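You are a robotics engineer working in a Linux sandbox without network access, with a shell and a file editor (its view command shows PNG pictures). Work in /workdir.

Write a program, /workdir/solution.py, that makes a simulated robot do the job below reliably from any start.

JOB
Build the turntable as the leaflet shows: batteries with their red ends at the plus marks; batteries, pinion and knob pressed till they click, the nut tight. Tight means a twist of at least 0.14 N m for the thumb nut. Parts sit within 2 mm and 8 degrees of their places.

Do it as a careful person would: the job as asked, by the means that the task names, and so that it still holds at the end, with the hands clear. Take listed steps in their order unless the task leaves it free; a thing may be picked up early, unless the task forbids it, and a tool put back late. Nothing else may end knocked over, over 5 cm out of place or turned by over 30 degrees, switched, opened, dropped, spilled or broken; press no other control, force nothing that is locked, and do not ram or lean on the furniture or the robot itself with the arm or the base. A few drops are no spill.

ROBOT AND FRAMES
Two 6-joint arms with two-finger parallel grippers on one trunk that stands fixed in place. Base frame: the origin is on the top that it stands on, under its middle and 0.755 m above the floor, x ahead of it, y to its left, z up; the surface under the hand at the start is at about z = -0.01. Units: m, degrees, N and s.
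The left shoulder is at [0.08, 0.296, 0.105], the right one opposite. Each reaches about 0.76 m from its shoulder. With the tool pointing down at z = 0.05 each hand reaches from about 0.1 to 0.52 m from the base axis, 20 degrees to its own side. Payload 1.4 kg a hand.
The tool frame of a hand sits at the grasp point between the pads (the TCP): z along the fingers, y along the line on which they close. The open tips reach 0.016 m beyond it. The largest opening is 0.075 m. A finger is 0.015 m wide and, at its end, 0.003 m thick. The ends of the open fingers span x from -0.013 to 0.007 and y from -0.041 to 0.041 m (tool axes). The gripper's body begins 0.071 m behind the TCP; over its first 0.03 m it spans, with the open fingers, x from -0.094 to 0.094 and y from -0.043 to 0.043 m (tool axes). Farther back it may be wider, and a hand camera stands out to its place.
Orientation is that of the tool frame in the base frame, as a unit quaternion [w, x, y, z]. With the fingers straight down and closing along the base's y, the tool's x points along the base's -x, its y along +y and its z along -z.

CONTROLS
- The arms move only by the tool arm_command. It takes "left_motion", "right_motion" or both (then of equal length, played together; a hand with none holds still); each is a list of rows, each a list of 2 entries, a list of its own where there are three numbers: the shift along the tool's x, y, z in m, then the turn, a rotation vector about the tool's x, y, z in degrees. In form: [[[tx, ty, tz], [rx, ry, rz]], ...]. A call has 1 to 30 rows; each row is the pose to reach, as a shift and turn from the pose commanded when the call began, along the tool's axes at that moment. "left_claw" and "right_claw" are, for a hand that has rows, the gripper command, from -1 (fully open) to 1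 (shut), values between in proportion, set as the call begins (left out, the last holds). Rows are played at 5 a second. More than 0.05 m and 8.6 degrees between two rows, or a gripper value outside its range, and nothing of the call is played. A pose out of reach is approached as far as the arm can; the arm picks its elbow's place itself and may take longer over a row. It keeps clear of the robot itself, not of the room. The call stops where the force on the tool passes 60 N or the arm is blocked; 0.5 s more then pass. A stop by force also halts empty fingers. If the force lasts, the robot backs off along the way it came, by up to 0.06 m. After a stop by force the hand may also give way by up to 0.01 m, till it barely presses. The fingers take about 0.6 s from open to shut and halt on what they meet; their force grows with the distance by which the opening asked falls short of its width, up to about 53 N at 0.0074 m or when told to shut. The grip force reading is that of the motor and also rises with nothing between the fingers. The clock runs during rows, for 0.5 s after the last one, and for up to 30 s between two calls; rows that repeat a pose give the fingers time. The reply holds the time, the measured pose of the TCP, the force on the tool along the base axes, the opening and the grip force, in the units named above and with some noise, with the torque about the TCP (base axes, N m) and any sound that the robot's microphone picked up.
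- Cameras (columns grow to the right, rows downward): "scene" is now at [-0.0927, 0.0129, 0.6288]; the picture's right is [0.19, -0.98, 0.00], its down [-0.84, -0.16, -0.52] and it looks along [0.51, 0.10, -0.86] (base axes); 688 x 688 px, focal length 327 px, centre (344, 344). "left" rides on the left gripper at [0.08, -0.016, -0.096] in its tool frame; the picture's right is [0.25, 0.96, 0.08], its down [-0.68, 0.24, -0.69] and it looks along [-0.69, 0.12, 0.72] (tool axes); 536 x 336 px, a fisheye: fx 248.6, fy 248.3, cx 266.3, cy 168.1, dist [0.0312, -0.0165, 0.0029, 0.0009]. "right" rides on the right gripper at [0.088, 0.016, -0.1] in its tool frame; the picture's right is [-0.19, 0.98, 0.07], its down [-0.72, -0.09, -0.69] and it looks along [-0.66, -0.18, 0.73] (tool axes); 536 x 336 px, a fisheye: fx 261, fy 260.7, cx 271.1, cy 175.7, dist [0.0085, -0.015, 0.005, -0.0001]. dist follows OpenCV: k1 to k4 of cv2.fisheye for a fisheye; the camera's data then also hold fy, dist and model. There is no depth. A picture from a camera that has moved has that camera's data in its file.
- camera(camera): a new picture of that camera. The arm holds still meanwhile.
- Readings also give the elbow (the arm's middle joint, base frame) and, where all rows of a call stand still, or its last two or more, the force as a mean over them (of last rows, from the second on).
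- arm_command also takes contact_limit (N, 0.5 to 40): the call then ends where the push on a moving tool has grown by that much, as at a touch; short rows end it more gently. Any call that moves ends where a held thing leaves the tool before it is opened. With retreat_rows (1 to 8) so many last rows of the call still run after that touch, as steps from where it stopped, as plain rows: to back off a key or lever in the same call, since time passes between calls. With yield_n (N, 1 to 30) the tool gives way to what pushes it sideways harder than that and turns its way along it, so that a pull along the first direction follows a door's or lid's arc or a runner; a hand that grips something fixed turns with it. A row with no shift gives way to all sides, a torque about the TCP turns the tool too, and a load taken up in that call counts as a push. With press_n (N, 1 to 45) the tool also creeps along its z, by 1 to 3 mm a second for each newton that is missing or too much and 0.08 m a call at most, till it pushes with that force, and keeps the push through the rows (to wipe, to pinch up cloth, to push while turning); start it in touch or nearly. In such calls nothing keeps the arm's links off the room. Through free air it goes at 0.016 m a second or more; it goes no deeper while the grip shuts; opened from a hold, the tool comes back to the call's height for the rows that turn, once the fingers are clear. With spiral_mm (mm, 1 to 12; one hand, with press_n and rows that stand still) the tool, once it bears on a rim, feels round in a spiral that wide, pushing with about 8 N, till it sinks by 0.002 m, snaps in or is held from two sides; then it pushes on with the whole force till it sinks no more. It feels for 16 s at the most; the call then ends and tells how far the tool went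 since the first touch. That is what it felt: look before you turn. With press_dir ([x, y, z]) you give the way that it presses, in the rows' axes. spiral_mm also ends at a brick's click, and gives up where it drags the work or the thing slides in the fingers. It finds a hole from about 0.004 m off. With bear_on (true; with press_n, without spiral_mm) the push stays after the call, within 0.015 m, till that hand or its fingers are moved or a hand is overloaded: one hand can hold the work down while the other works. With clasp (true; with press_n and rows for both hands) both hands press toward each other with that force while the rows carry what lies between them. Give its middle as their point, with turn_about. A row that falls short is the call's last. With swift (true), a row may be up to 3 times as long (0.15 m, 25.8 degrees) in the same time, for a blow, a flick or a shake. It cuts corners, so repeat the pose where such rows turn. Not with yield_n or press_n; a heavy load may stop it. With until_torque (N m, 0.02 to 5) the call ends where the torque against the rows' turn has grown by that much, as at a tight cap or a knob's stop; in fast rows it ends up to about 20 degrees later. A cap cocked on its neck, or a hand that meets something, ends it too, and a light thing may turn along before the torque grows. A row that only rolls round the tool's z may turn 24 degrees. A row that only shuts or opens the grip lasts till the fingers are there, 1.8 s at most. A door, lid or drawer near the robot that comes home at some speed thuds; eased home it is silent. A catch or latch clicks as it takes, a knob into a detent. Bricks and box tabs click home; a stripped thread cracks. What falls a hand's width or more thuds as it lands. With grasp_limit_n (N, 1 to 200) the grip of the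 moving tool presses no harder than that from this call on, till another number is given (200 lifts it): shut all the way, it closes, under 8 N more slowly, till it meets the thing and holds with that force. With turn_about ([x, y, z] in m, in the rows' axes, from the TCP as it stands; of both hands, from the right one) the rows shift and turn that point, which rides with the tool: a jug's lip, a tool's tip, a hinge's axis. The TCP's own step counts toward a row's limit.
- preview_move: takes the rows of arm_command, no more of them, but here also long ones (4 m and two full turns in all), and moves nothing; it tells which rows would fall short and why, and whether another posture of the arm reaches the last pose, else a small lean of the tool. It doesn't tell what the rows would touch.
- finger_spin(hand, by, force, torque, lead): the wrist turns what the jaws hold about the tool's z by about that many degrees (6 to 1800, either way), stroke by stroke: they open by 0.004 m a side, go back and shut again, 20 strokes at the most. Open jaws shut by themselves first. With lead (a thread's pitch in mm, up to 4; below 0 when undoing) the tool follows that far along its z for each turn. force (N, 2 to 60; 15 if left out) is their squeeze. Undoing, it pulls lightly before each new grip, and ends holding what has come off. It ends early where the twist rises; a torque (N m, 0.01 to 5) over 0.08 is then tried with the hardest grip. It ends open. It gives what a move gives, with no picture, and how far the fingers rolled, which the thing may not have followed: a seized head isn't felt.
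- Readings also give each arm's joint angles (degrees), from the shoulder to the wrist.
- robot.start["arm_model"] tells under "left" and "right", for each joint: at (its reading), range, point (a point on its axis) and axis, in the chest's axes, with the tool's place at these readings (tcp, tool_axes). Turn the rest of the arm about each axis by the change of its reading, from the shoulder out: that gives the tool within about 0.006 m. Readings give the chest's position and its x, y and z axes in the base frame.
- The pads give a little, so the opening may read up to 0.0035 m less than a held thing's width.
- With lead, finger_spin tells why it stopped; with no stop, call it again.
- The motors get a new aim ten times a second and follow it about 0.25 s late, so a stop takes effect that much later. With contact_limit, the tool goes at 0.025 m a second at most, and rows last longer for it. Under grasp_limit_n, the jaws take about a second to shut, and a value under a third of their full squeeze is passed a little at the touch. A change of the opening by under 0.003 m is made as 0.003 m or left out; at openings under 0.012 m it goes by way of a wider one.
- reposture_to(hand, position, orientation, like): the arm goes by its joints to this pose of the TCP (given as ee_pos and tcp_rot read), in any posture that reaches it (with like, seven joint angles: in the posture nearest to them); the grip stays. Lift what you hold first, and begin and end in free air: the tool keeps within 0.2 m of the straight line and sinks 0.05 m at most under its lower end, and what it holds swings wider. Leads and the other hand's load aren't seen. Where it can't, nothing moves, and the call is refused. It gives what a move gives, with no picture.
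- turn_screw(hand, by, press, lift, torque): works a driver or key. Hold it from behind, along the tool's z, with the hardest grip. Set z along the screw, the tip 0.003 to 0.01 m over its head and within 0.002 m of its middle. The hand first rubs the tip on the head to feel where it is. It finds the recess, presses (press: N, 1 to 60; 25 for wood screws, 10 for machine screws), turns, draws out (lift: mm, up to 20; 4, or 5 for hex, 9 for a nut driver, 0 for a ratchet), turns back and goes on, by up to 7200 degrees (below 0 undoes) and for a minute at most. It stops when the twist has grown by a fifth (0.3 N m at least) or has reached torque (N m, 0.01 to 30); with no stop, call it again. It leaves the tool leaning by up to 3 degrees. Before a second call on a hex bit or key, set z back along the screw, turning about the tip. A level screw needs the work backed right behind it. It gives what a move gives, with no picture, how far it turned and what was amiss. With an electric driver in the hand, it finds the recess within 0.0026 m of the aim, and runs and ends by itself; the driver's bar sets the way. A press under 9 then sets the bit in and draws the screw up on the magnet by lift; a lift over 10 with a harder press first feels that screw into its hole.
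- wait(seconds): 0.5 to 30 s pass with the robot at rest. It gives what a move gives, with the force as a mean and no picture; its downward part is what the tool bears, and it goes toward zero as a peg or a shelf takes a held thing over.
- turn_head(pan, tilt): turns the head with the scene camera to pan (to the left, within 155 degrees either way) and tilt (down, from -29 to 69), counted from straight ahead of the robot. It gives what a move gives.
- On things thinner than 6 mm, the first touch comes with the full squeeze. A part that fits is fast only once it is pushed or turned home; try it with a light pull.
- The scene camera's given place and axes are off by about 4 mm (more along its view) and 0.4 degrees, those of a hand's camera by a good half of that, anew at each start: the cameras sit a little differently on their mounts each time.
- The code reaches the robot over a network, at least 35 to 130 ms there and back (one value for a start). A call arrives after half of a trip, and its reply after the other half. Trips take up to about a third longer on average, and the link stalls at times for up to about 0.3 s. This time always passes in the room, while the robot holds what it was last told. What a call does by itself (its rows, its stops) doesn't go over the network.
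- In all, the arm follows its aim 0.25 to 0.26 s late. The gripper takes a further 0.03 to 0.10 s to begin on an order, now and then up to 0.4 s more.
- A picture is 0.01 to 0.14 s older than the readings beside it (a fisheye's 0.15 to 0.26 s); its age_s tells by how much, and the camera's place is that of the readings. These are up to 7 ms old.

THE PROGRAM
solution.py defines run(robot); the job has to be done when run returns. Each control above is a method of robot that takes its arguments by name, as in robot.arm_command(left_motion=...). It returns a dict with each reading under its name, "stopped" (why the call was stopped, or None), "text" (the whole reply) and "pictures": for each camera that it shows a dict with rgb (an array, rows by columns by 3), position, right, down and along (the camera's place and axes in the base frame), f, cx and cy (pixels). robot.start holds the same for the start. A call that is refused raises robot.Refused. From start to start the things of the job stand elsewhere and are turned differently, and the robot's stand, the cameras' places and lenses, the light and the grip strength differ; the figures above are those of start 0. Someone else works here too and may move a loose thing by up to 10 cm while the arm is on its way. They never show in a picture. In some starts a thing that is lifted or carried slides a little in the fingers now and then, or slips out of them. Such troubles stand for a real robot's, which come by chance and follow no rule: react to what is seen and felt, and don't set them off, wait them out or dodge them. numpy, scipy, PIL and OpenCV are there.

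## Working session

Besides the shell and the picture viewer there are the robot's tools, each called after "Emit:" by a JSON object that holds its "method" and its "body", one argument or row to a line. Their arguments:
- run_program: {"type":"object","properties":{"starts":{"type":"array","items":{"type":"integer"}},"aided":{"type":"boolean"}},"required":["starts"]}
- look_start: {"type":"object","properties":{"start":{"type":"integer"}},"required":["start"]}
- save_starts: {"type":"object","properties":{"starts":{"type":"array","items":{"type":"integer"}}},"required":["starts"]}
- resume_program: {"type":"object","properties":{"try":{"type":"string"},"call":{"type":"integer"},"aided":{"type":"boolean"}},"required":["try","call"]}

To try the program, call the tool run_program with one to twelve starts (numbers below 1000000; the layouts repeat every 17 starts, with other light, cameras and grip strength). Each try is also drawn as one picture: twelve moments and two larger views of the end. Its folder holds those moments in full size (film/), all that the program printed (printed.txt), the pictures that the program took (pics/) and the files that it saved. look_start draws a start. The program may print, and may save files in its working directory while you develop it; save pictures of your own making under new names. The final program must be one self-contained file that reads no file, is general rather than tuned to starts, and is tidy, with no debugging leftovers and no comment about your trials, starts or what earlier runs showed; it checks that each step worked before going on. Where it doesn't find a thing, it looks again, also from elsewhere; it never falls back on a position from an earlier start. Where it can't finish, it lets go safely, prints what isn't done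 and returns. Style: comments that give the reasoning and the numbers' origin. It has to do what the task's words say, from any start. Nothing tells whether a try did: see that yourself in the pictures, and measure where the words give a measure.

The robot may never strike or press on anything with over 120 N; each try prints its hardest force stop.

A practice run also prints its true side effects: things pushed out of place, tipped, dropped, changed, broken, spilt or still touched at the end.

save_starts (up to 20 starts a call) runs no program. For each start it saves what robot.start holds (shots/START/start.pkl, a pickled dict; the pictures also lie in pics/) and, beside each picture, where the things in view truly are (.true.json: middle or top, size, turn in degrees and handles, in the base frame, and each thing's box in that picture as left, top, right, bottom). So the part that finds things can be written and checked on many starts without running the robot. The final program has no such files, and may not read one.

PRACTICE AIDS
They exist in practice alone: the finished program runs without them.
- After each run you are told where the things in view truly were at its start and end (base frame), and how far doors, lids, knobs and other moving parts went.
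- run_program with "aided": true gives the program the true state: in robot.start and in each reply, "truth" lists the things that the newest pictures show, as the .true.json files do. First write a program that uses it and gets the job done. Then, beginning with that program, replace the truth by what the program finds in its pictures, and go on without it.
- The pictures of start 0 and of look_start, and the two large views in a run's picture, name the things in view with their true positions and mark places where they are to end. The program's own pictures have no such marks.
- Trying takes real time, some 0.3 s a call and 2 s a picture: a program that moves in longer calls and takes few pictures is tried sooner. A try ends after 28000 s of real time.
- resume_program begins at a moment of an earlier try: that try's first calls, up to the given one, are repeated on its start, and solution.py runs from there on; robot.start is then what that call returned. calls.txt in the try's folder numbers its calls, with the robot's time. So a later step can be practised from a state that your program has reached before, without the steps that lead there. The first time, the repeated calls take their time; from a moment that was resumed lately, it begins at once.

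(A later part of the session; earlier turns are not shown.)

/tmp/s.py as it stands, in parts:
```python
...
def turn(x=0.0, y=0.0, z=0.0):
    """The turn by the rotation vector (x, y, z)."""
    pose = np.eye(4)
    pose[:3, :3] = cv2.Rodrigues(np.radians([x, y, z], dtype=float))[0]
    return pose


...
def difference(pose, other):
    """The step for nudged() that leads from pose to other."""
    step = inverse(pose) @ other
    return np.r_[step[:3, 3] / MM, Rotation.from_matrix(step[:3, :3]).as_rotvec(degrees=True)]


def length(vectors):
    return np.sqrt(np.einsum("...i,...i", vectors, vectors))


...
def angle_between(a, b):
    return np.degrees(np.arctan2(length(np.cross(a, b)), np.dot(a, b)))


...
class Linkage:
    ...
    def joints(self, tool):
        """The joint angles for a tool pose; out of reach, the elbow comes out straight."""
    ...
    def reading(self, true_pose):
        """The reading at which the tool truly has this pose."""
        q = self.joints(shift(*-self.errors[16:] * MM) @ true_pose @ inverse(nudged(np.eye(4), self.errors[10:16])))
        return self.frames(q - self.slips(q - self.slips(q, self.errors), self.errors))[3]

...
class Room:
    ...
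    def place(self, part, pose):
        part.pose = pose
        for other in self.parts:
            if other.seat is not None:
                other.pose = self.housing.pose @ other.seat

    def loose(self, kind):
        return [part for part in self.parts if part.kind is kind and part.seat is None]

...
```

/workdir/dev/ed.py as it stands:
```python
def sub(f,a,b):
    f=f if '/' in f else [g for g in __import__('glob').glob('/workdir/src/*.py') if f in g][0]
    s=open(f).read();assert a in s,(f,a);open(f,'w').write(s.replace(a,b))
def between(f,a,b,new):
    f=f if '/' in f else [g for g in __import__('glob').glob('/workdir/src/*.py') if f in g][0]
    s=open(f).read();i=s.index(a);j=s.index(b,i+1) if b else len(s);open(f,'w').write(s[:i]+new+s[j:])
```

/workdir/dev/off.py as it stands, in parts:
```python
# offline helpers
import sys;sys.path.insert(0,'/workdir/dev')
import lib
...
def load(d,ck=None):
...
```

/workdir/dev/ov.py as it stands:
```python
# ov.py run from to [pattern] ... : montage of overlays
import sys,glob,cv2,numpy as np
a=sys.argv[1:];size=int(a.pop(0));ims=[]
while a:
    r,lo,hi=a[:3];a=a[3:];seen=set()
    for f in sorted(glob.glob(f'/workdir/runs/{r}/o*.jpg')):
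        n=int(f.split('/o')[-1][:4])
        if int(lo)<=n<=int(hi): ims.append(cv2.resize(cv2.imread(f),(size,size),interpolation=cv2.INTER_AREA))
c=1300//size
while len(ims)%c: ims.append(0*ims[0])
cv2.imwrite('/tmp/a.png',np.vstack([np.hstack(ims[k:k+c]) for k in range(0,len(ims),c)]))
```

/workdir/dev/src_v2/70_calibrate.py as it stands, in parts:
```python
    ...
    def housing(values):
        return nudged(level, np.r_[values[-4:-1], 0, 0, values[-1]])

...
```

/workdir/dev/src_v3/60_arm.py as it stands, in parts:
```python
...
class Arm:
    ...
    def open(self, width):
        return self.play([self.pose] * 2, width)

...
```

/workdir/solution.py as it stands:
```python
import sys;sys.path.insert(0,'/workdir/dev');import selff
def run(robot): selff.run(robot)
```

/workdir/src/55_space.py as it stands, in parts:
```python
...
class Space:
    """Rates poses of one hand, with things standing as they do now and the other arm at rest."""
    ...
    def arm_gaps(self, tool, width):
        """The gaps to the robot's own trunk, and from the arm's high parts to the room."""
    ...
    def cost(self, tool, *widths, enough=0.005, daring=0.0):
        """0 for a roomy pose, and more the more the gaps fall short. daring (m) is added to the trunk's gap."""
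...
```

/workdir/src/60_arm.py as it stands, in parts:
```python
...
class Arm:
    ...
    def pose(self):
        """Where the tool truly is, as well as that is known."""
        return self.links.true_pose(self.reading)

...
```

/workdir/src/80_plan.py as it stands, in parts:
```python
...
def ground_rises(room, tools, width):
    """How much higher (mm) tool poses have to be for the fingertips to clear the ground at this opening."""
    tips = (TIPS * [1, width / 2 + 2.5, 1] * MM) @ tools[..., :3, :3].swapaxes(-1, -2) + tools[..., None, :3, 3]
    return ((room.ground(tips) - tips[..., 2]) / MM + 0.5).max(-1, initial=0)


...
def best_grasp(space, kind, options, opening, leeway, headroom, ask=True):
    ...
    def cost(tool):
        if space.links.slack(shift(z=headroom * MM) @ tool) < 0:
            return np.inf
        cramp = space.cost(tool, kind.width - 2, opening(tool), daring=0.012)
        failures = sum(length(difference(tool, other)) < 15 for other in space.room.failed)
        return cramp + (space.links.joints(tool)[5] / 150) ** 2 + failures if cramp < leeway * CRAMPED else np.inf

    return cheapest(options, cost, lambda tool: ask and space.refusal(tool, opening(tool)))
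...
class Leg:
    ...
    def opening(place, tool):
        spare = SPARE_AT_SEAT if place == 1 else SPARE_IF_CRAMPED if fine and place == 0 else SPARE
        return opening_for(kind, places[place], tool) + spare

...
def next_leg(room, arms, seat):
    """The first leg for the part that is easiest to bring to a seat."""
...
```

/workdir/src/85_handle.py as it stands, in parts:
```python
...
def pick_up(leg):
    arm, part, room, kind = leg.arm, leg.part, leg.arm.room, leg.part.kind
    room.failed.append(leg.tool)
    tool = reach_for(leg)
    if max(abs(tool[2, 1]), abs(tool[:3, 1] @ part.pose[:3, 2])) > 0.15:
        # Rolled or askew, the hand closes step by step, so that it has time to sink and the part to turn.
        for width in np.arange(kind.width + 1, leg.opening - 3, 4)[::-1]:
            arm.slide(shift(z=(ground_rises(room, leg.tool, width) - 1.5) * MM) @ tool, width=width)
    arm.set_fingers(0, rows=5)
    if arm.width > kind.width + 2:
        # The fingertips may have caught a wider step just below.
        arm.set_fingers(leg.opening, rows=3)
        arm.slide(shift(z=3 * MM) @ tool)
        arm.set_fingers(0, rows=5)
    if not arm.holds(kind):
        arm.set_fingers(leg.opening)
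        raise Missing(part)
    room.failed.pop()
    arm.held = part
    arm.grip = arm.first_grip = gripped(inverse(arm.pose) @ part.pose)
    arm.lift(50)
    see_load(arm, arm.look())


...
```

```bash
cd /workdir && cat > /tmp/e.py <<'E'
import sys;sys.path.insert(0,'/workdir/dev')
from ed import *
sub('80_plan','''        failures = sum(length(difference(tool, other)) < 15 for other in space.room.failed)
        return cramp + (space.links.joints(tool)[5] / 150) ** 2 + failures if cramp < leeway * CRAMPED else np.inf
''','''        if cramp > leeway * CRAMPED:
            return np.inf
        failures = sum(length(difference(tool, other)) < 15 for other in space.room.failed)
        return (cramp + failures + (space.links.joints(tool)[5] / 150) ** 2
                + ground_rises(space.room, tool, opening(tool)) / 2)
''')
sub('85_handle','''    if max(abs(tool[2, 1]), abs(tool[:3, 1] @ part.pose[:3, 2])) > 0.15:
        # Rolled or askew, the hand closes step by step, so that it has time to sink and the part to turn.
''','''    if ground_rises(room, leg.tool, leg.opening) > 0.5 or abs(tool[:3, 1] @ part.pose[:3, 2]) > 0.25:
        # The fingers close step by step, so that the hand has time to sink and the part to turn.
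''')
E
python /tmp/e.py; cat > dev/tp.py <<'E'
import sys;sys.path.insert(0,'/workdir/dev')
from off import *
for d in sys.argv[1:]:
    f=sorted(glob.glob(f'/workdir/runs/{d}/ck*.pkl'),key=lambda f:int(f.split('ck')[-1][:-4]))[0] if 'ck' not in d else '/workdir/runs/'+d
    job=pickle.load(open(f,'rb'));room=job.room;arms=job.arms;t0=time.time();o=[];N=[0]
    for a in arms:
        a.reading=a.links.reading(a.rest)
        def spare(t,w,a=a,sp=Space(a)): N[0]+=1;return min(16,sp.arm_gaps(t,w)[0]*1e3+8)
        a.spare=spare
    for seat in job.seats:
        s=seat.kind.name[:4].upper()
        for i in range(4):
            t1=time.time()
            try: g=next_leg(room,arms,seat)
            except Trouble as e: s+=' FAIL';part=room.loose(seat.kind)[0];s+=str((part.middle*1e3).round());break
            part=g.part;t=g.tool;w=g.opening;c=Space(g.arm,part).cost(t,w);r=ground_rises(room,t,w)
            s+=f' {g.arm.side[0]}{angle_between(t[:3,2],-part.pose[:3,2]):.0f}'+(f'(c{c:.0f} t{angle_between(t[:3,2],-UP):.0f} r{np.degrees(np.arcsin(t[2,1])):.0f} w{w:.0f} g{r:.0f})' if c>2 or t[2,2]>-.99 or r>.5 else '')+(f'[{time.time()-t1:.0f}s]' if time.time()-t1>4 else '')
            if g.stop is None: break
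            part.pose=g.stop
        part.seat=seat.pose;room.place(room.housing,room.housing.pose)
        if s[4:] not in(' l0',' l90'): o.append(s)
    print(d,int(d.split('/')[0].split('start')[1])%17,round(time.time()-t0),N,'; '.join(o),flush=True)
E
nproc; ls -d runs/039* runs/042*; time (echo 039_start0 037_start1 039_start3 047_start55 047_start56 047_start57 047_start58 047_start77 047_start45 047_start46 042_start64 042_start48 047_start49 047_start49/ck534.pkl 047_start49/ck1186.pkl| tr ' ' '\n' | xargs -P4 -n1 python dev/tp.py)
```

```text
2
runs/039_start0
runs/039_start12
runs/039_start13
runs/039_start15
runs/039_start24
runs/039_start3
runs/039_start31
runs/039_start43
runs/042_start29
runs/042_start38
runs/042_start41
runs/042_start48
runs/042_start51
runs/042_start64
037_start1 1 8 [3] SPEE r24(c4 t24 r-0 w34 g0) l0; THUM r0 l0
039_start3 3 31 [13] BATT l90[4s] l90; BATT r90 l90; MOTO l0(c6 t0 r0 w38 g0); PINI r0 l0; PLAT r0 l0; SPEE r12(c1 t12 r-0 w34 g0) l0; THUM r12(c0 t12 r-0 w42 g0) l0
047_start56 5 29 [16] BATT l90(c0 t6 r-6 w28 g1); BATT r90 l90; MOTO r0 l0; PLAT r12(c0 t12 r0 w46 g0) l0; SPEE r0 l0; THUM r0 l0
047_start55 4 59 [19] BATT r83(c0 t8 r-6 w33 g1)[21s] l90; BATT r118(c0 t30 r0 w33 g0)[11s] l90; PINI r0[4s] l0; BLUE l0(c2 t0 r0 w30 g0); PLAT r0 l0; THUM r31(c10 t6 r5 w41 g0)[9s] l0
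039_start0 0 80 [7] BATT l90[4s] l90; BATT l105(c0 t23 r18 w28 g2); BATT r76(c0 t22 r-11 w33 g2)[12s] l90; BALL l82[23s] l47(c0 t43 r0 w26 g0)[19s] l0; PLAT r0 l0; SPEE r0 l0; THUM r0 l0
047_start57 6 55 [18] BATT r90 l90; BATT r111(c2 t15 r-13 w33 g0)[22s] l90; BATT l128(c0 t38 r-0 w24 g0)[6s] l90; BALL l0(c2 t0 r0 w30 g0); PLAT r0 l0; SPEE l24(c2 t24 r-0 w34 g0) l0; THUM r0 l0
047_start77 9 34 [9] BATT l90(c0 t12 r0 w28 g0); BATT l120(c0 t30 r-0 w24 g0)[10s] l90; PINI l12(c1 t12 r0 w27 g0); BALL l0(c2 t0 r0 w30 g0); PLAT r0 l0; SPEE r0 l0; THUM r0 l0
047_start45 11 32 [20] BATT l60(c0 t32 r12 w24 g1)[10s] l90(c4 t0 r-0 w28 g0); MOTO l0(c5 t0 r-0 w38 g0); PLAT r12(c0 t12 r0 w46 g0) l0; SPEE r0(c3 t0 r0 w34 g0) l0; THUM r0 l0
047_start58 7 85 [25] BATT l90(c1 t30 r30 w24 g2)[30s]; BATT l76(c1 t16 r11 w33 g2)[11s] l90; BATT r90(c9 t12 r-11 w33 g0)[11s] l90; MOTO r0 l0; PINI r0 l0; BALL l0(c11 t0 r0 w30 g0); PLAT r0 l0; SPEE r0 l0
042_start48 14 32 [24] BATT l75(c0 t15 r-0 w28 g0)[8s]; BATT r90 l90; BATT l90(c1 t24 r24 w28 g3); RED  l12(c0 t12 r0 w28 g0); PLAT r0 l0; SPEE r12(c5 t12 r-0 w34 g0)[5s] l0; THUM r36(c0 t36 r-0 w42 g0) l0
047_start49 15 30 [10] BATT l90(c0 t6 r6 w28 g1); BATT l112(c0 t25 r12 w24 g1)[12s] l90; PLAT r0 l0; THUM r0(c2 t0 r0 w42 g0) l0
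047_start49/ck534.pkl 15 26 [10] BATT l113(c5 t31 r31 w47 g8)[9s] l90; PLAT r0 l0; THUM r0(c2 t0 r0 w42 g0) l0
047_start49/ck1186.pkl 15 21 [8] BATT FAIL[509. 161.  10.]; PLAT r0 l0; THUM r0(c2 t0 r0 w42 g0) l0
047_start46 12 100 [20] BATT r75(c0 t23 r-18 w28 g2) l90; BALL l0[9s]; BALL l0[9s]; BALL l0[9s]; BALL l97[30s] l47(c7 t43 r0 w26 g0)[24s] l0; PLAT r0 l0; SPEE r0 l0; THUM r26(c10 t26 r10 w41 g1)[5s] l0
042_start64 13 98 [16] BATT l90(c0 t24 r-6 w28 g0); BATT l90(c0 t18 r18 w28 g2); BATT r101(c0 t18 r-18 w47 g5)[10s] l90; BALL l0[7s]; BALL l56(c0 t37 r-14 w49 g4)[19s] l0; PLAT r0 l0; SPEE r104(c5 t28 r28 w37 g4)[27s] l50(c2 t40 r11 w37 g2)[17s]; THUM r36(c0 t36 r0 w42 g0) l0
real	3m14.059s
user	6m18.109s
sys	0m1.965s
```

```bash
cd /workdir; python dev/sm.py 042_start64 | grep -i "knob" | cut -c1-170; grep "plan speed" runs/042_start64/log.txt | cut -c1-250; python dev/build.py /tmp/s.py; dev/fat "troubles=5"; python -c "import ast;ast.parse(open('solution.py').read())"
```

```text
speed knob #1084 m.82 m.87 g g g TROUBLE the speed knob isn't where it was ends0.2/0.8
speed knob #1127 m.91 m.93 g g g rel0.8 down2.2 m.78 load1.00
speed knob #1161 m.87 m.81 g rel8.6 P1 low3.6 <snap F13.1> SEAT0.0/0.97 load0.73 hous0.56
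plan speed knob [ 145.34 -314.49    2.38] 72.5 [[153.0, -314.0, 2.0], (1, 105.0, 8.0), [265.0, -115.0, 3.0], (0, 47.0, 14.0), [248.0, 71.0, 44.0]]
plan speed knob [ 137.47 -246.45    8.14] 59.5 [[145.0, -246.0, 8.0], (1, 105.0, 8.0), [245.0, -115.0, 3.0], (0, 47.0, 14.0), [248.0, 71.0, 44.0]]
plan speed knob [ 239.95 -110.      3.16] 47.3 [[245.0, -115.0, 3.0], (0, 47.0, 14.0), [248.0, 71.0, 44.0]]
undefined set() unused set()
unused in outline {'eye'}
2250 lines
```

Emit:
{"method": "run_program", "body": {
  "starts": [63,75,66,81,65,85,72,74,80,62]
}}

```text
start 63: the program ran to its end; ended at 1363 s after 816 calls; force stops 1, the hardest at 62 N; side effects: spin post1 is still touched; picture: runs/050_start63/film.png
truly, at the start (base frame, m): motor middle [0.232, 0.018, 0.008], turned -53.0 degrees; blue gear middle [0.25, 0.589, 0.008], turned 155.0 degrees; yellow gear middle [0.21, 0.385, 0.008], turned -78.0 degrees; red gear middle [0.248, 0.45, 0.01], turned -14.0 degrees; ball post middle [0.114, 0.185, 0.0], turned -93.0 degrees; ball post middle [0.229, 0.511, 0.024], turned 20.0 degrees; ball post middle [0.173, 0.447, 0.024], turned 170.0 degrees; ball post middle [0.175, 0.542, 0.024], turned 88.0 degrees; platter middle [0.334, -0.337, 0.012], turned -12.0 degrees; pinion middle [0.153, -0.024, -0.002], turned 144.0 degrees; battery middle [0.438, -0.131, 0.008], turned 113.0 degrees; battery middle [0.297, -0.059, -0.001], turned 17.0 degrees; battery middle [0.4, -0.035, 0.008], turned 85.0 degrees; thumb nut middle [0.119, -0.354, 0.008], turned 0.0 degrees; speed knob middle [0.161, -0.237, 0.009], turned 60.0 degrees; turntable leaflet middle [0.406, 0.506, 0.133], turned -93.0 degrees
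truly, at the end (base frame, m): motor middle [0.302, 0.241, 0.023], turned -46.0 degrees; blue gear middle [0.315, 0.217, 0.037], turned 65.0 degrees; yellow gear middle [0.304, 0.19, 0.043], turned -139.0 degrees; red gear middle [0.267, 0.192, 0.054], turned -117.0 degrees; ball post middle [0.112, -0.005, 0.021], turned 54.0 degrees; ball post middle [0.33, 0.127, 0.03], turned -65.0 degrees; ball post middle [0.336, 0.251, 0.03], turned 72.0 degrees; ball post middle [0.198, 0.133, 0.03], turned -17.0 degrees; platter middle [0.334, -0.337, 0.012], turned -12.0 degrees; pinion middle [0.302, 0.241, 0.035], turned -152.0 degrees; battery middle [0.19, 0.196, 0.018], turned -93.0 degrees; battery middle [0.242, 0.193, 0.018], turned -92.0 degrees; battery middle [0.216, 0.194, 0.018], turned -92.0 degrees; speed knob middle [0.161, -0.237, 0.009], turned 60.0 degrees; turntable leaflet middle [0.406, 0.506, 0.133], turned -93.0 degrees; turntable housing middle [0.268, 0.192, 0.044], turned -93.0 degrees
Trying again, as stopped in row 3 (left hand): the force on the tool passed its limit at 62 N (the readings are from after the stop); the commanded pose is now the measured one.
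Trying again, as a pose was out of reach.
Trying again, as the ball post isn't where it was.
Trying again, as there is no free way for the hand.
Trying again, as the ball post isn't where it was.
Trying again, as the hand has no room to let go of the ball post.
ended Halt('troubles')

start 75: the program ran to its end; ended at 1684 s after 1014 calls; force stops 0; side effects: none; picture: runs/050_start75/film.png
truly, at the start (base frame, m): motor middle [0.215, -0.216, 0.018], turned 179.0 degrees; blue gear middle [0.228, 0.357, 0.009], turned -160.0 degrees; yellow gear middle [0.181, 0.617, 0.009], turned -111.0 degrees; red gear middle [0.218, 0.444, 0.01], turned 118.0 degrees; ball post middle [0.17, 0.446, 0.025], turned -171.0 degrees; ball post middle [0.149, 0.238, 0.025], turned 152.0 degrees; ball post middle [0.172, 0.485, 0.025], turned -135.0 degrees; ball post middle [0.121, 0.629, 0.025], turned -87.0 degrees; platter middle [0.413, -0.301, 0.013], turned 82.0 degrees; pinion middle [0.267, -0.24, 0.008], turned -110.0 degrees; battery middle [0.495, -0.018, 0.009], turned 96.0 degrees; battery middle [0.205, -0.27, 0.009], turned -140.0 degrees; battery middle [0.449, -0.143, 0.009], turned 174.0 degrees; thumb nut middle [0.372, 0.066, 0.0], turned -132.0 degrees; speed knob middle [0.212, -0.317, 0.01], turned -34.0 degrees; turntable leaflet middle [0.358, 0.538, 0.134], turned -84.0 degrees
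truly, at the end (base frame, m): motor middle [0.297, 0.261, 0.024], turned -98.0 degrees; blue gear middle [0.313, 0.24, 0.038], turned 101.0 degrees; yellow gear middle [0.306, 0.211, 0.044], turned -156.0 degrees; red gear middle [0.27, 0.207, 0.055], turned -19.0 degrees; ball post middle [0.329, 0.276, 0.031], turned 142.0 degrees; ball post middle [0.342, 0.153, 0.031], turned 150.0 degrees; ball post middle [0.211, 0.139, 0.031], turned -126.0 degrees; platter middle [0.413, -0.301, 0.013], turned 82.0 degrees; pinion middle [0.297, 0.261, 0.036], turned -34.0 degrees; battery middle [0.193, 0.199, 0.019], turned -84.0 degrees; battery middle [0.244, 0.205, 0.019], turned -84.0 degrees; battery middle [0.218, 0.202, 0.019], turned -84.0 degrees; thumb nut middle [0.372, 0.066, 0.0], turned -132.0 degrees; speed knob middle [0.212, -0.317, 0.01], turned -34.0 degrees; turntable leaflet middle [0.358, 0.538, 0.134], turned -84.0 degrees; turntable housing middle [0.27, 0.207, 0.045], turned -84.0 degrees
Trying again, as the hand doesn't get down to the battery.
Trying again, as stopped in row 5 (right hand): the held thing left the tool; the commanded pose is now the measured one.
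Trying again, as a pose was out of reach.
Trying again, as a pose was out of reach.
Trying again, as a pose was out of reach.
Trying again, as a move was refused: row 9 steps farther than a row can; nothing moved.
ended Halt('troubles')

start 66: the program ran to its end; ended at 1283 s after 901 calls; force stops 0; side effects: none; picture: runs/050_start66/film.png
truly, at the start (base frame, m): motor middle [0.298, 0.035, 0.01], turned 68.0 degrees; blue gear middle [0.072, 0.583, 0.001], turned -70.0 degrees; yellow gear middle [0.236, 0.394, 0.01], turned 74.0 degrees; red gear middle [0.243, 0.458, 0.012], turned 129.0 degrees; ball post middle [0.182, 0.376, 0.026], turned 33.0 degrees; ball post middle [0.16, 0.412, 0.026], turned 126.0 degrees; ball post middle [0.149, 0.451, 0.026], turned 88.0 degrees; ball post middle [0.221, 0.578, 0.026], turned 123.0 degrees; platter middle [0.421, -0.283, 0.014], turned 73.0 degrees; pinion middle [0.188, -0.034, 0.0], turned -94.0 degrees; battery middle [0.459, 0.073, 0.01], turned -25.0 degrees; battery middle [0.162, 0.053, 0.001], turned -78.0 degrees; battery middle [0.378, 0.009, 0.001], turned -6.0 degrees; thumb nut middle [0.22, -0.346, 0.011], turned -86.0 degrees; speed knob middle [0.251, 0.029, 0.002], turned 50.0 degrees; turntable leaflet middle [0.384, 0.547, 0.136], turned -86.0 degrees
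truly, at the end (base frame, m): motor middle [0.311, 0.272, 0.025], turned 67.0 degrees; ball post middle [0.344, 0.285, 0.032], turned 6.0 degrees; ball post middle [0.35, 0.161, 0.032], turned 21.0 degrees; ball post middle [0.212, 0.278, 0.032], turned 87.0 degrees; platter middle [0.282, 0.219, 0.066], turned -110.0 degrees; battery middle [0.255, 0.218, 0.021], turned -87.0 degrees; thumb nut middle [0.281, 0.219, 0.086], turned 88.0 degrees; speed knob middle [0.202, 0.126, 0.053], turned 54.0 degrees; turntable leaflet middle [0.384, 0.547, 0.136], turned -86.0 degrees; turntable housing middle [0.281, 0.219, 0.046], turned -87.0 degrees; blue backdrop board middle [0.334, 0.18, 0.004], turned -86.0 degrees; carton leaflet middle [0.255, -0.275, -0.208], turned -176.0 degrees
Trying again, as the thumb nut isn't where it was.
built

start 81: the program ran to its end; ended at 1485 s after 982 calls; force stops 0; side effects: none; picture: runs/050_start81/film.png
truly, at the start (base frame, m): motor middle [0.344, -0.035, 0.01], turned -77.0 degrees; blue gear middle [0.128, 0.507, 0.001], turned -66.0 degrees; red gear middle [0.345, 0.389, 0.011], turned 173.0 degrees; ball post middle [0.244, 0.319, 0.025], turned -162.0 degrees; ball post middle [0.265, 0.433, 0.025], turned -9.0 degrees; ball post middle [0.221, 0.474, 0.001], turned -94.0 degrees; ball post middle [0.222, 0.509, 0.016], turned 165.0 degrees; platter middle [0.369, -0.355, 0.014], turned 26.0 degrees; pinion middle [0.384, -0.019, 0.0], turned -105.0 degrees; battery middle [0.52, -0.041, 0.01], turned -46.0 degrees; battery middle [0.383, -0.105, 0.001], turned -101.0 degrees; battery middle [0.437, -0.096, 0.009], turned 4.0 degrees; thumb nut middle [0.272, -0.438, 0.01],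 turned -63.0 degrees; speed knob middle [0.152, -0.315, 0.004], turned 84.0 degrees; turntable housing middle [0.341, 0.149, 0.045], turned -96.0 degrees; blue backdrop board middle [0.386, 0.101, 0.003], turned -96.0 degrees
truly, at the end (base frame, m): ball post middle [0.4, 0.08, 0.031], turned -65.0 degrees; ball post middle [0.281, 0.217, 0.031], turned -108.0 degrees; platter middle [0.341, 0.149, 0.066], turned 150.0 degrees; battery middle [0.263, 0.157, 0.02], turned -96.0 degrees; battery middle [0.289, 0.154, 0.02], turned -96.0 degrees; thumb nut middle [0.341, 0.149, 0.085], turned -115.0 degrees; speed knob middle [0.248, 0.069, 0.053], turned -8.0 degrees; turntable leaflet middle [0.496, 0.454, 0.135], turned -96.0 degrees; turntable housing middle [0.341, 0.149, 0.045], turned -96.0 degrees; blue backdrop board middle [0.386, 0.101, 0.003], turned -96.0 degrees
Trying again, as the motor isn't where it was.
built

start 65: the program ran to its end; ended at 1433 s after 958 calls; force stops 0; side effects: none; picture: runs/050_start65/film.png
truly, at the start (base frame, m): motor middle [0.153, -0.14, 0.018], turned 164.0 degrees; blue gear middle [0.307, 0.362, 0.009], turned 53.0 degrees; yellow gear middle [0.286, 0.58, 0.009], turned 109.0 degrees; red gear middle [0.303, 0.449, 0.01], turned 132.0 degrees; ball post middle [0.224, 0.37, 0.025], turned 99.0 degrees; ball post middle [0.251, 0.431, 0.025], turned 46.0 degrees; ball post middle [0.219, 0.465, 0.025], turned 19.0 degrees; ball post middle [0.138, 0.56, 0.016], turned 92.0 degrees; platter middle [0.377, -0.33, 0.013], turned -20.0 degrees; pinion middle [0.28, -0.067, -0.001], turned 178.0 degrees; battery middle [0.477, 0.066, 0.009], turned 91.0 degrees; battery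 middle [0.364, -0.066, 0.0], turned -42.0 degrees; battery middle [0.378, 0.02, 0.0], turned 170.0 degrees; thumb nut middle [0.2, -0.378, 0.009], turned -56.0 degrees; speed knob middle [0.159, -0.264, 0.01], turned -146.0 degrees; blue backdrop board middle [0.348, 0.154, 0.002], turned -94.0 degrees
truly, at the end (base frame, m): ball post middle [0.361, 0.134, 0.031], turned -19.0 degrees; ball post middle [0.241, 0.269, 0.031], turned 6.0 degrees; platter middle [0.301, 0.201, 0.065], turned -119.0 degrees; battery middle [0.223, 0.209, 0.019], turned -95.0 degrees; thumb nut middle [0.3, 0.201, 0.084], turned 168.0 degrees; speed knob middle [0.208, 0.121, 0.052], turned -11.0 degrees; turntable leaflet middle [0.448, 0.511, 0.134], turned -94.0 degrees; turntable housing middle [0.3, 0.201, 0.045], turned -95.0 degrees; blue backdrop board middle [0.348, 0.154, 0.002], turned -94.0 degrees
Trying again, as there is no free way for the hand.
built

start 85: the simulator could not run this start; take another

start 72: the program ran to its end; ended at 1435 s after 999 calls; force stops 0; side effects: none; picture: runs/050_start72/film.png
truly, at the start (base frame, m): motor middle [0.298, 0.048, 0.008], turned -165.0 degrees; blue gear middle [0.224, 0.656, 0.008], turned 106.0 degrees; yellow gear middle [0.284, 0.378, 0.008], turned 151.0 degrees; red gear middle [0.289, 0.438, 0.01], turned -70.0 degrees; ball post middle [0.209, 0.39, 0.024], turned -82.0 degrees; ball post middle [0.186, 0.419, 0.024], turned 13.0 degrees; ball post middle [0.206, 0.443, 0.024], turned 46.0 degrees; ball post middle [0.201, 0.62, 0.024], turned -111.0 degrees; platter middle [0.395, -0.33, 0.012], turned -42.0 degrees; pinion middle [0.139, -0.206, -0.002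], turned -98.0 degrees; battery middle [0.26, -0.378, 0.009], turned 140.0 degrees; battery middle [0.472, -0.108, 0.009], turned -10.0 degrees; battery middle [0.376, -0.068, 0.0], turned -127.0 degrees; thumb nut middle [0.161, -0.357, 0.005], turned 164.0 degrees; speed knob middle [0.381, -0.01, 0.0], turned 85.0 degrees; turntable leaflet middle [0.425, 0.511, 0.134], turned -90.0 degrees
truly, at the end (base frame, m): ball post middle [0.365, 0.129, 0.03], turned -70.0 degrees; ball post middle [0.235, 0.255, 0.03], turned -137.0 degrees; platter middle [0.3, 0.192, 0.064], turned 153.0 degrees; battery middle [0.248, 0.193, 0.019], turned -91.0 degrees; thumb nut middle [0.3, 0.192, 0.084], turned 4.0 degrees; speed knob middle [0.215, 0.104, 0.052], turned 76.0 degrees; turntable leaflet middle [0.425, 0.511, 0.134], turned -90.0 degrees; turntable housing middle [0.3, 0.192, 0.044], turned -91.0 degrees; blue backdrop board middle [0.35, 0.148, 0.002], turned -90.0 degrees; carton leaflet middle [0.239, -0.299, -0.21], turned 180.0 degrees
truly, parts that move: top sink unit drawer slides from 0 (shut) to 475 (open) mm: 0 at the start, 0 to 0 on the way, 0 at the end
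Trying again, as a move was refused: row 1 steps farther than a row can; nothing moved.
built

start 74: the program ran to its end; ended at 1441 s after 1014 calls; force stops 0; side effects: none; picture: runs/050_start74/film.png
truly, at the start (base frame, m): motor middle [0.216, 0.027, 0.007], turned 94.0 degrees; yellow gear middle [0.293, 0.357, 0.007], turned -92.0 degrees; red gear middle [0.279, 0.456, 0.009], turned 46.0 degrees; ball post middle [0.191, 0.237, 0.023], turned 133.0 degrees; ball post middle [0.188, 0.439, 0.023], turned -144.0 degrees; ball post middle [0.189, 0.394, 0.023], turned -131.0 degrees; ball post middle [0.186, 0.559, 0.023], turned 111.0 degrees; platter middle [0.448, -0.3, 0.011], turned 122.0 degrees; pinion middle [0.16, -0.129, -0.003], turned 19.0 degrees; battery middle [0.395, -0.056, -0.002], turned 148.0 degrees; battery middle [0.194, -0.298, 0.006], turned 172.0 degrees; battery middle [0.51, 0.019, 0.007], turned 11.0 degrees; thumb nut middle [0.279, -0.349, 0.007], turned 161.0 degrees; speed knob middle [0.473, -0.023, 0.008], turned 135.0 degrees; blue backdrop board middle [0.363, 0.152, 0.0], turned -89.0 degrees; turntable housing middle [0.312, 0.193, 0.043], turned -89.0 degrees
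truly, at the end (base frame, m): motor middle [0.344, 0.245, 0.022], turned 107.0 degrees; ball post middle [0.378, 0.257, 0.029], turned -109.0 degrees; ball post middle [0.246, 0.132, 0.029], turned 131.0 degrees; ball post middle [0.378, 0.132, 0.029], turned -153.0 degrees; ball post middle [0.246, 0.256, 0.029], turned 32.0 degrees; platter middle [0.312, 0.195, 0.063], turned 67.0 degrees; battery middle [0.286, 0.194, 0.017], turned -90.0 degrees; battery middle [0.26, 0.194, 0.017], turned -90.0 degrees; thumb nut middle [0.312, 0.194, 0.082], turned 22.0 degrees; speed knob middle [0.229, 0.105, 0.05], turned 82.0 degrees; turntable leaflet middle [0.427, 0.516, 0.133], turned -89.0 degrees; turntable housing middle [0.312, 0.194, 0.043], turned -90.0 degrees; blue backdrop board middle [0.363, 0.152, 0.0], turned -89.0 degrees; carton leaflet middle [0.267, -0.3, -0.211], turned -179.0 degrees
Trying again, as stopped in row 5 (left hand): the held thing left the tool; the commanded pose is now the measured one.
built

start 80: the program ran to its end; ended at 1435 s after 913 calls; force stops 0; side effects: none; picture: runs/050_start80/film.png
truly, at the start (base frame, m): motor middle [0.232, 0.018, 0.008], turned -53.0 degrees; blue gear middle [0.25, 0.589, 0.008], turned 155.0 degrees; yellow gear middle [0.21, 0.385, 0.008], turned -78.0 degrees; red gear middle [0.248, 0.45, 0.01], turned -14.0 degrees; ball post middle [0.119, 0.186, 0.0], turned -93.0 degrees; ball post middle [0.229, 0.511, 0.024], turned 20.0 degrees; ball post middle [0.173, 0.447, 0.024], turned 170.0 degrees; ball post middle [0.175, 0.542, 0.024], turned 88.0 degrees; platter middle [0.334, -0.337, 0.012], turned -12.0 degrees; pinion middle [0.153, -0.024,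 -0.002], turned 144.0 degrees; battery middle [0.438, -0.131, 0.008], turned 113.0 degrees; battery middle [0.297, -0.059, -0.001], turned 17.0 degrees; battery middle [0.4, -0.035, 0.008], turned 85.0 degrees; thumb nut middle [0.119, -0.354, 0.008], turned 0.0 degrees; speed knob middle [0.161, -0.237, 0.009], turned 60.0 degrees; turntable leaflet middle [0.406, 0.506, 0.133], turned -93.0 degrees
truly, at the end (base frame, m): motor middle [0.303, 0.241, 0.023], turned -43.0 degrees; ball post middle [0.204, 0.257, 0.03], turned -50.0 degrees; ball post middle [0.33, 0.127, 0.03], turned -50.0 degrees; ball post middle [0.336, 0.251, 0.03], turned 67.0 degrees; platter middle [0.268, 0.192, 0.064], turned 153.0 degrees; battery middle [0.241, 0.193, 0.019], turned -94.0 degrees; battery middle [0.215, 0.195, 0.018], turned -93.0 degrees; thumb nut middle [0.119, -0.354, 0.008], turned 0.0 degrees; turntable housing middle [0.267, 0.192, 0.044], turned -93.0 degrees; blue backdrop board middle [0.316, 0.146, 0.001], turned -93.0 degrees; carton leaflet middle [0.187, -0.297, -0.211], turned 177.0 degrees
Trying again, as the red gear isn't where it was.
Trying again, as the hand doesn't get down to the thumb nut.
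Trying again, as the thumb nut is out of both hands' reach.
Trying again, as the thumb nut is out of both hands' reach.
Trying again, as the thumb nut is out of both hands' reach.
Trying again, as the thumb nut is out of both hands' reach.
ended Halt('troubles')

start 62: the program ran to its end; ended at 1342 s after 966 calls; force stops 0; side effects: spin nut is still touched; picture: runs/050_start62/film.png
truly, at the start (base frame, m): motor middle [0.18, -0.161, 0.02], turned -18.0 degrees; blue gear middle [0.262, 0.625, 0.011], turned -67.0 degrees; yellow gear middle [0.268, 0.348, 0.011], turned 95.0 degrees; red gear middle [0.265, 0.42, 0.013], turned -42.0 degrees; ball post middle [0.225, 0.36, 0.027], turned -55.0 degrees; ball post middle [0.165, 0.234, 0.018], turned 6.0 degrees; ball post middle [0.204, 0.435, 0.027], turned -119.0 degrees; ball post middle [0.128, 0.497, 0.018], turned -37.0 degrees; platter middle [0.421, -0.343, 0.015], turned 143.0 degrees; pinion middle [0.248, 0.02, 0.001], turned 7.0 degrees; battery middle [0.353, -0.021, 0.002], turned -10.0 degrees; battery middle [0.478, -0.056, 0.011], turned -147.0 degrees; battery middle [0.42, -0.04, 0.011], turned -111.0 degrees; thumb nut middle [0.189, -0.283, 0.012], turned 87.0 degrees; speed knob middle [0.164, -0.339, 0.012], turned -121.0 degrees; turntable housing middle [0.298, 0.167, 0.047], turned -92.0 degrees
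truly, at the end (base frame, m): ball post middle [0.101, -0.093, 0.026], turned 141.0 degrees; ball post middle [0.213, -0.146, 0.035], turned -56.0 degrees; ball post middle [0.269, -0.026, 0.038], turned 121.0 degrees; platter middle [0.182, -0.06, 0.066], turned 36.0 degrees; battery middle [0.218, 0.011, 0.023], turned 155.0 degrees; thumb nut middle [0.181, -0.06, 0.089], turned -124.0 degrees; speed knob middle [0.138, 0.054, 0.05], turned 149.0 degrees; turntable housing middle [0.184, -0.06, 0.046], turned 155.0 degrees; blue backdrop board middle [0.346, 0.122, 0.005], turned -92.0 degrees
Trying again, as the battery isn't where it was.
Trying again, as there is no free way for the hand.
Trying again, as a move was refused: row 1 steps farther than a row can; nothing moved.
Trying again, as a move was refused: row 1 steps farther than a row can; nothing moved.
Trying again, as the housing isn't where it was.
Trying again, as a pose was out of reach.
ended Halt('troubles')
```

```bash
cd /workdir; python dev/sm.py 050_start62 | grep -v "^[a-z ]* #[0-9]* m[.0-9]* m[.0-9]* g rel[0-2]\.[0-9] \(P[12] \|down\)" | sed 's/NOTE refit [0-9. ]*//g' | cut -c1-230; n=$(grep -n "TROUBLE a move" runs/050_start62/log.txt | head -1 | cut -d: -f1); sed -n "$((n-32)),$((n+14))p" runs/050_start62/log.txt | sed 's/  */ /g' | cut -c1-190
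```

```text
== 050_start62
battery #135 m.62 m.08 TROUBLE the battery isn't where it was
battery #154 m.62 m.34 g rel3.0 P1 low6.2 <snap F6.1> SEAT0.7/0.85 load0.37 hous0.79
battery #190 m.9 m.63 g g g rel2.8 P1 low5.3 <snap F6.9> SEAT0.7/0.79 load0.52 hous0.77
battery #237 m.86 m.83 g g g rel2.7 down5.3 m.65 load0.88
battery #274 m.88 m.57 g rel2.3 P1 low5.1 <snap F5.1> SEAT0.3/0.69 load0.58 hous0.76
motor #308 TROUBLE there is no free way for the hand
motor #311 TROUBLE a move was refused: row 1 steps farther than a row can; nothing moved
pinion #373 m.64 m.48 g rel0.3 P1 low0.2 <snap F25.6> SEAT-0.1/0.62 load0.60 hous0.71
yellow gear #443 m.66 m.64 g rel0.2 P1 low-0.3 SEAT-0.1/0.7 load0.71 hous0.67
red gear #477 m.69 m.68 g rel1.2 P1 low29.6 low21.9 low8.9 low-0.8 SEAT-0.8/0.7 load0.53 hous0.72
thumb nut #876 m.57 m.57 g rel0.4 P3 n n n n n TROUBLE a move was refused: row 1 steps farther than a row can; nothing moved load0.79 hous0.72
thumb nut #942 m.82 m.82 g rel0.4 TROUBLE the housing isn't where it was rel0.0 OOR#963 TROUBLE a pose was out of reach Traceback (most recent call last): Traceback (most recent call last): load0.79 hous0.15
CHECKPOINT thumb nut 942 t 1315.6 cpu 201 08:14:16
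 #300 camera left
housing [ 0.08 -0.2 -0.09 -0.01 -0.08 0.06] 0.78 894
load battery [23.34 0.62 9.77] [-1. -0. 0.01] [-0.24 0.62 -0.48 0.11 0.23 -0. ] 0.76 68
LOWER [ 0.39 -0.18 5.11] 3.3 [ 0.2 -0.6 3.7]
 #301 t502.9 l 2 [-0.2 -0.2 -3.3] -> [215.9 158.5 36. ] F [-0.4, 0.3, 2.2] w 13.3 55.2 
 #302 t503.8 l 2 [ 0.7 -1.6 5.5] -> [215.6 157.6 35.3] F [-0.6, 1.1, 3.4] w 13.3 54.9 
 #303 t504.8 l 2 [ 0.7 -1.6 5.5] -> [215.3 157.7 31. ] F [-0.3, 0.1, 5.1] w 13.3 54.4 heard: snap
 #304 t505.9 l 2 [ 0.8 -1.7 5.4] -> [215. 157. 30.3] F [0.7, -1.2, 10.2] w 13.3 55.3 
 #305 t507.1 l 3 [ -2. 4.7 -14.6] -> [215.7 158.3 31.3] F [0.9, -1.2, 0.9] w 13.3 55.1 
PRESS True
 #306 t508.4 l 3 [0. 0. 0.] {'claw': 0.49} -> [215.7 158.4 31.3] F [0.9, -0.4, 0.2] w 19.4 0.1 
 #307 t509.8 l 4 [ -2.9 -3.1 -44.8] -> [214.1 160.6 73.5] F [-0.2, -0.4, -0.7] w 19.4 0.0 
 #308 camera left
housing [-0.44 0.51 0.12 0.16 0.18 -0.17] 0.85 960
SEAT battery [ 0.3 -0.16 0.32] [ 0.26 -0.02 -0. ] 0.69 72
CHECKPOINT motor 308 t 509.8 cpu 132 07:52:30
way 1 20
 #309 t515.4 l 20 [272.2 -21.4 -90.8] {'claw': -0.01} -> [210.8 437.5 149.7] F [0.7, -1.3, -2.8] w 38.2 0.0 
 #310 preview left hand would fall short: row 7, 8, 9, 10, 11, 12, 13, 14, 15, 16, 17, 18, 19, 20, 21, 22, 23, 24 (row 7: the arm would meet the other arm; short by 0.024 m and 4.0 degrees; 
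 #311 preview left hand would fall short: row 7, 8, 9, 10, 11, 12, 13, 14, 15, 16, 17, 18, 19, 20, 21, 22, 23, 24, 25 (row 7: joint 4 at its end (1 is at the shoulder); short by 0.13 m and 2
plan motor [ 182.7 -160.3 18.01] 1 2.5 [[183.0, -160.0, 2.0], (0, 0.0, 18.0), [332.0, 215.0, 9.0]]
first grasp 0.2 z [-0. -0. -1.] y [ 0.55 -0.83 -0. ] 38
way 1 0
way 0.5 0
way 0.2 0
TROUBLE there is no free way for the hand
CHECKPOINT motor 311 t 515.4 cpu 142 07:52:42
 #312 preview left hand would fall short: row 7, 8, 9, 10, 11, 12, 13, 14, 15, 16, 17, 18, 19, 20, 21, 22, 23, 24, 25, 26 (row 7: joint 4 at its end (1 is at the shoulder); short by 0.097 m 
plan motor [ 182.7 -160.3 18.01] 1 3.0 [[183.0, -160.0, 2.0], (0, 0.0, 18.0), [332.0, 215.0, 9.0]]
first grasp 0.7 z [-0. 0. -1.] y [-0.25 -0.97 0. ] 38
way 1 35
 #313 t532.3 l 30 [ 258. -417.7 13.1] {'claw': -0.01} -> [289. -44.6 129.8] F [-1.4, 2.9, -1.8] w 38.2 0.0 
TROUBLE a move was refused: row 1 steps farther than a row can; nothing moved
 #314 t533.7 l 4 [ 0.5 4.1 -40. ] -> [287.8 -46.3 167.2] F [0.7, -1.6, 1.7] w 38.2 0.0 
CHECKPOINT motor 314 t 533.7 cpu 143 07:52:52
 #315 preview left hand would fall short: row 2, 3, 4, 5, 6, 7, 8, 9, 10, 11, 12, 13 (row 2: the arm would meet the other arm; short by 0.013 m and 1.0 degrees; another posture of the arm re
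 #316 preview left hand would fall short: row 3, 4, 5, 6, 7, 8, 9, 10, 11, 12 (row 3: the arm would meet the other arm; short by 0.046 m and 5.0 degrees; another posture of the arm reaches t
 #317 preview left hand would fall short: row 2, 3, 4, 5, 6, 7, 8, 9, 10, 11, 12, 13, 14, 15, 16, 17, 18, 19 (row 2: the arm would meet the other arm; short by 0.016 m and 2.0 degrees; anoth
 #318 preview every row is in reach
plan motor [ 182.7 -160.3 18.01] 1 3.6 [[183.0, -160.0, 2.0], (0, 0.0, 18.0), [332.0, 215.0, 9.0]]
first grasp 1.3 z [-0. -0. -1.] y [ 0.06 -1. 0. ] 38
way 1 6
 #319 t536.5 l 6 [-140.7 29.4 73.5] {'claw': -0.01} -> [ 166. -125. 99.3] F [-0.2, -0.3, 1.0] w 38.2 0.1 
 #320 camera left
loose motor [-4.22 -5.21 4.09] [-0.93 0.72 0.05] 0.78 78 mark 0.63
way 1 3
 #321 t537.9 l 3 [-4. 54.5 22.6] -> [ 168.9 -180.1 80. ] F [0.0, 3.2, -1.3] w 38.2 0.1 
```

```bash
cd /workdir && n=$(grep -n "TROUBLE a move" runs/050_start72/log.txt | head -1 | cut -d: -f1); sed -n "$((n-8)),$((n+8))p" runs/050_start72/log.txt | sed 's/  */ /g' | cut -c1-190
```

```text
FIND pinion 0 0.74 [ 140.22 -206.56 -3.91] [-0.11 0.05 0.99]
CHECKPOINT battery 134 t 248.1 cpu 85 07:45:07
plan battery [377.89 -66.98 -3.4 ] 1 5.9 [[393.0, -48.0, -3.0], (0, -90.0, 25.0), [274.0, 217.0, 17.0]]
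first grasp 0.2 z [-0. 0. -1.] y [ 0.8 -0.6 -0. ] 28
plan battery [ 473.29 -108.57 5.97] 1 inf []
plan battery [ 261.64 -381.02 6.37] 1 inf []
way 1 53
 #135 t284.8 l 30 [ 67.4 433.6 11.2] {'claw': 0.25} -> [311.3 276.9 150.5] F [1.3, -0.2, 1.5] w 28.5 0.0 
TROUBLE a move was refused: row 1 steps farther than a row can; nothing moved
CHECKPOINT battery 135 t 284.8 cpu 93 07:45:50
plan battery [377.89 -66.98 -3.4 ] 1 6.5 [[393.0, -48.0, -3.0], (0, 90.0, 25.0), [274.0, 217.0, 17.0]]
first grasp 0.4 z [ 0. 0. -1.] y [-0.8 0.6 -0. ] 28
plan battery [ 473.29 -108.57 5.97] 1 inf []
plan battery [ 261.64 -381.02 6.37] 1 inf []
way 1 14
 #136 t289.6 l 14 [ -62.2 -294.2 121.2] {'claw': 0.25} -> [330.4 -33.5 67.3] F [-2.1, 3.1, -0.3] w 28.5 0.2 
 #137 camera left
```

```bash
cd /workdir && cat > dev/odd <<'E'
#!/bin/bash
# only the unusual legs of runs
python /workdir/dev/sm.py "$@" | sed 's/NOTE refit [0-9. ]*//g' | grep -v "^[a-z ]* #[0-9]* m\.[5-9][0-9]* m\.[5-9][0-9]* g rel[0-3]\.[0-9] \(P[1-3] \(low[-0-9.]* \)\{1,3\}\(<snap F[0-9.]*> \)\?SEAT-\?[01]\.[0-9]/0\.[5-9][0-9]*\|down[-0-9.]* m\.[5-9][0-9]*\) load" | cut -c1-${W:-210}
E
cat > dev/tr <<'E'
#!/bin/bash
# tr run k before after : log round the k-th trouble
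f=/workdir/runs/$1/log.txt; n=$(grep -n "^TROUBLE" $f | sed -n "$2p" | cut -d: -f1)
head -$((n-1)) $f | grep -v "camera\|preview\|^way 1\|^search\|^housing" | tail -$3 | sed 's/  */ /g;s/\[ /[/g' | cut -c1-${W:-200}
tail -n +$n $f | grep -v "camera\|preview\|^way 1\|^search\|^housing" | head -$((1+$4)) | sed 's/  */ /g;s/\[ /[/g' | cut -c1-${W:-200}
E
chmod +x dev/odd dev/tr; dev/tr 050_start62 4 5 2; dev/odd 050_start63; W=260 dev/tr 050_start63 1 16 6
```

```text
 #938 t1298.7 l 4 [0. 0. 0.] {'grasp_limit_n': 15, 'claw': 1.0} -> [297. 157.5 107.1] F [1.3, 1.0, 0.1] w 27.0 17.5 
 #939 t1306.5 l 30 [2.4 4.2 1.6] {'until_torque': 0.12} -> [295.1 155.5 105.7] F [0.1, 1.3, 0.0] w 27.0 17.7 
NUT -156.0 90.0 False [-0.45 -0.36 0.05]
 #940 t1307.6 l 2 [0. 0. 0.] {'grasp_limit_n': 200, 'claw': -0.07} -> [295.2 155.6 105.7] F [-0.2, 0.3, 0.2] w 40.0 0.1 
 #941 t1314.2 l 30 [2.9 -1. 0.1] -> [295.2 157.1 104.4] F [1.5, -0.5, 1.3] w 40.0 0.0 
TROUBLE a move was refused: row 1 steps farther than a row can; nothing moved
 #942 t1315.6 l 4 [0.2 -2.6 -39.9] -> [293.6 158.5 141.7] F [1.1, -0.7, -0.9] w 40.0 0.1 
CHECKPOINT thumb nut 942 t 1315.6 cpu 201 08:14:16
== 050_start63
ends-0.2/-0.3
ball post #582 m.34 m.47 OOR#593 TROUBLE stopped in row 3 (left hand): the force on the tool passed its limit at 62 N (the 
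ball post #594 m.4 m.6 OOR#601 TROUBLE a pose was out of reach
ball post #602 m.61 m.5 g g g rel0.6 down9.1 m.64 load0.29
ball post #645 m.49 m.47 g rel4.3 down20.2 m.3 load0.40
ball post #677 m.26 TROUBLE the ball post isn't where it was ends0.1/0.0
ball post #699 m.55 m.59 g rel0.0 TROUBLE there is no free way for the hand rel0.0 down2.4 m.55 load0.61
ball post #735 m.52 m.5 g rel4.6 down13.4 m.37 load0.43
ball post #768 m.31 m.11 TROUBLE the ball post isn't where it was ends0.0/-0.6
ball post #791 m.48 m.54 g TROUBLE the hand has no room to let go of the ball post Traceback (most recent call last): Traceback (most recent call last): load0.71
CHECKPOINT ball post 791 t 1321.2 cpu 311 08:10:55
CHECKPOINT ball post 582 t 898.3 cpu 180 08:02:56
plan ball post [116.62 183.1 6.9 ] 1 inf []
 #583 t920.1 l 14 [167.1 232.3 -55.6] {'claw': -0.32} -> [217. 422.9 150.5] F [-0.9, -1.6, 0.0] w 49.7 0.1 
plan ball post [116.62 183.1 6.9 ] 1.3 21.5 [[96.0, 185.0, -1.0], (0, 43.0, 32.0), [140.0, 10.0, -8.0], (0, 0.0, 29.0), [204.0, 255.0, 7.0]]
first grasp 10.6 z [-0.26 -0.21 -0.94] y [0.62 -0.79 0.01] 49
 #585 t927.7 l 29 [212.2 -169.6 84.4] {'claw': -0.32} -> [161.1 153.8 82.4] F [0.1, 0.0, 1.1] w 49.7 0.1 
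NOTE refit 0.68 0.76
loose ball post [6.88 -5.4 -6.89] [-8.04 -0.63 1.3 ] 0.68 50 mark 0.34
 #587 t929.6 l 5 [14.5 -43.6 27.6] -> [137.8 191.3 52.2] F [0.2, -1.2, 0.7] w 49.7 0.0 
NOTE refit 0.28 0.65
loose ball post [2.89 -2.33 0.65] [-5.58 4.38 0.64] 0.65 65 mark 0.47
 #589 t931.1 l 3 [10.2 1.2 20.4] -> [136.4 189.6 35.1] F [-2.8, -0.4, 10.1] w 49.4 0.0 
 #590 t932.2 l 2 [6. 1.1 3.2] -> [136.5 190.1 34.1] F [-4.1, 0.6, 11.0] w 49.1 0.0 
 #591 t933.2 l 2 [5.1 1.3 2.5] -> [136.6 189.8 34. ] F [-4.9, 1.6, 16.7] w 49.1 0.0 
 #592 t934.2 l 2 [11.5 1.6 14.8] -> [136.2 190.6 32. ] F [-9.8, 5.1, 36.1] w 48.6 0.0 
 #593 t935.5 l 3 [12.2 2.6 16.7] -> [130.2 190.8 35.2] F [-0.5, -0.3, 1.1] w 49.7 0.1 stopped in row 3 (left hand): the force on the tool passed its limit at 62 N (the readings are from after the stop); the commanded pose is now the measured one left hand out 
TROUBLE stopped in row 3 (left hand): the force on the tool passed its limit at 62 N (the readings are from after the stop); the commanded pose is now the measured one
 #594 t936.9 l 4 [-19. -2.7 -35.1] -> [134.3 188.7 69.6] F [-0.4, 0.5, -0.6] w 49.7 0.1 stops so far: 1, the hardest at 62 N
CHECKPOINT ball post 594 t 936.9 cpu 200 08:03:56
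plan ball post [126.77 180.51 -1.02] 1 inf []
 #595 t954.8 l 25 [173.3 -87.2 -176.5] {'claw': 0.31} -> [220.6 425. 154.2] F [1.2, 1.3, 1.1] w 25.7 0.1 stops so far: 1, the hardest at 62 N
plan ball post [126.77 180.51 -1.02] 1.3 36.3 [[106.0, 177.0, -7.0], (0, 75.0, 20.0), [216.0, -26.0, -0.0], (0, 47.0, 32.0), [140.0, 10.0, -8.0], (0, 0.0, 29.0), [204.0, 255.0, 7.0]]
first grasp 1.0 z [0.01 0.1 -0.99] y [0.19 -0.98 -0.1 ] 26
```

```bash
cd /workdir && python dev/ov.py 215 050_start63 586 800
```

```text
(no output)
```

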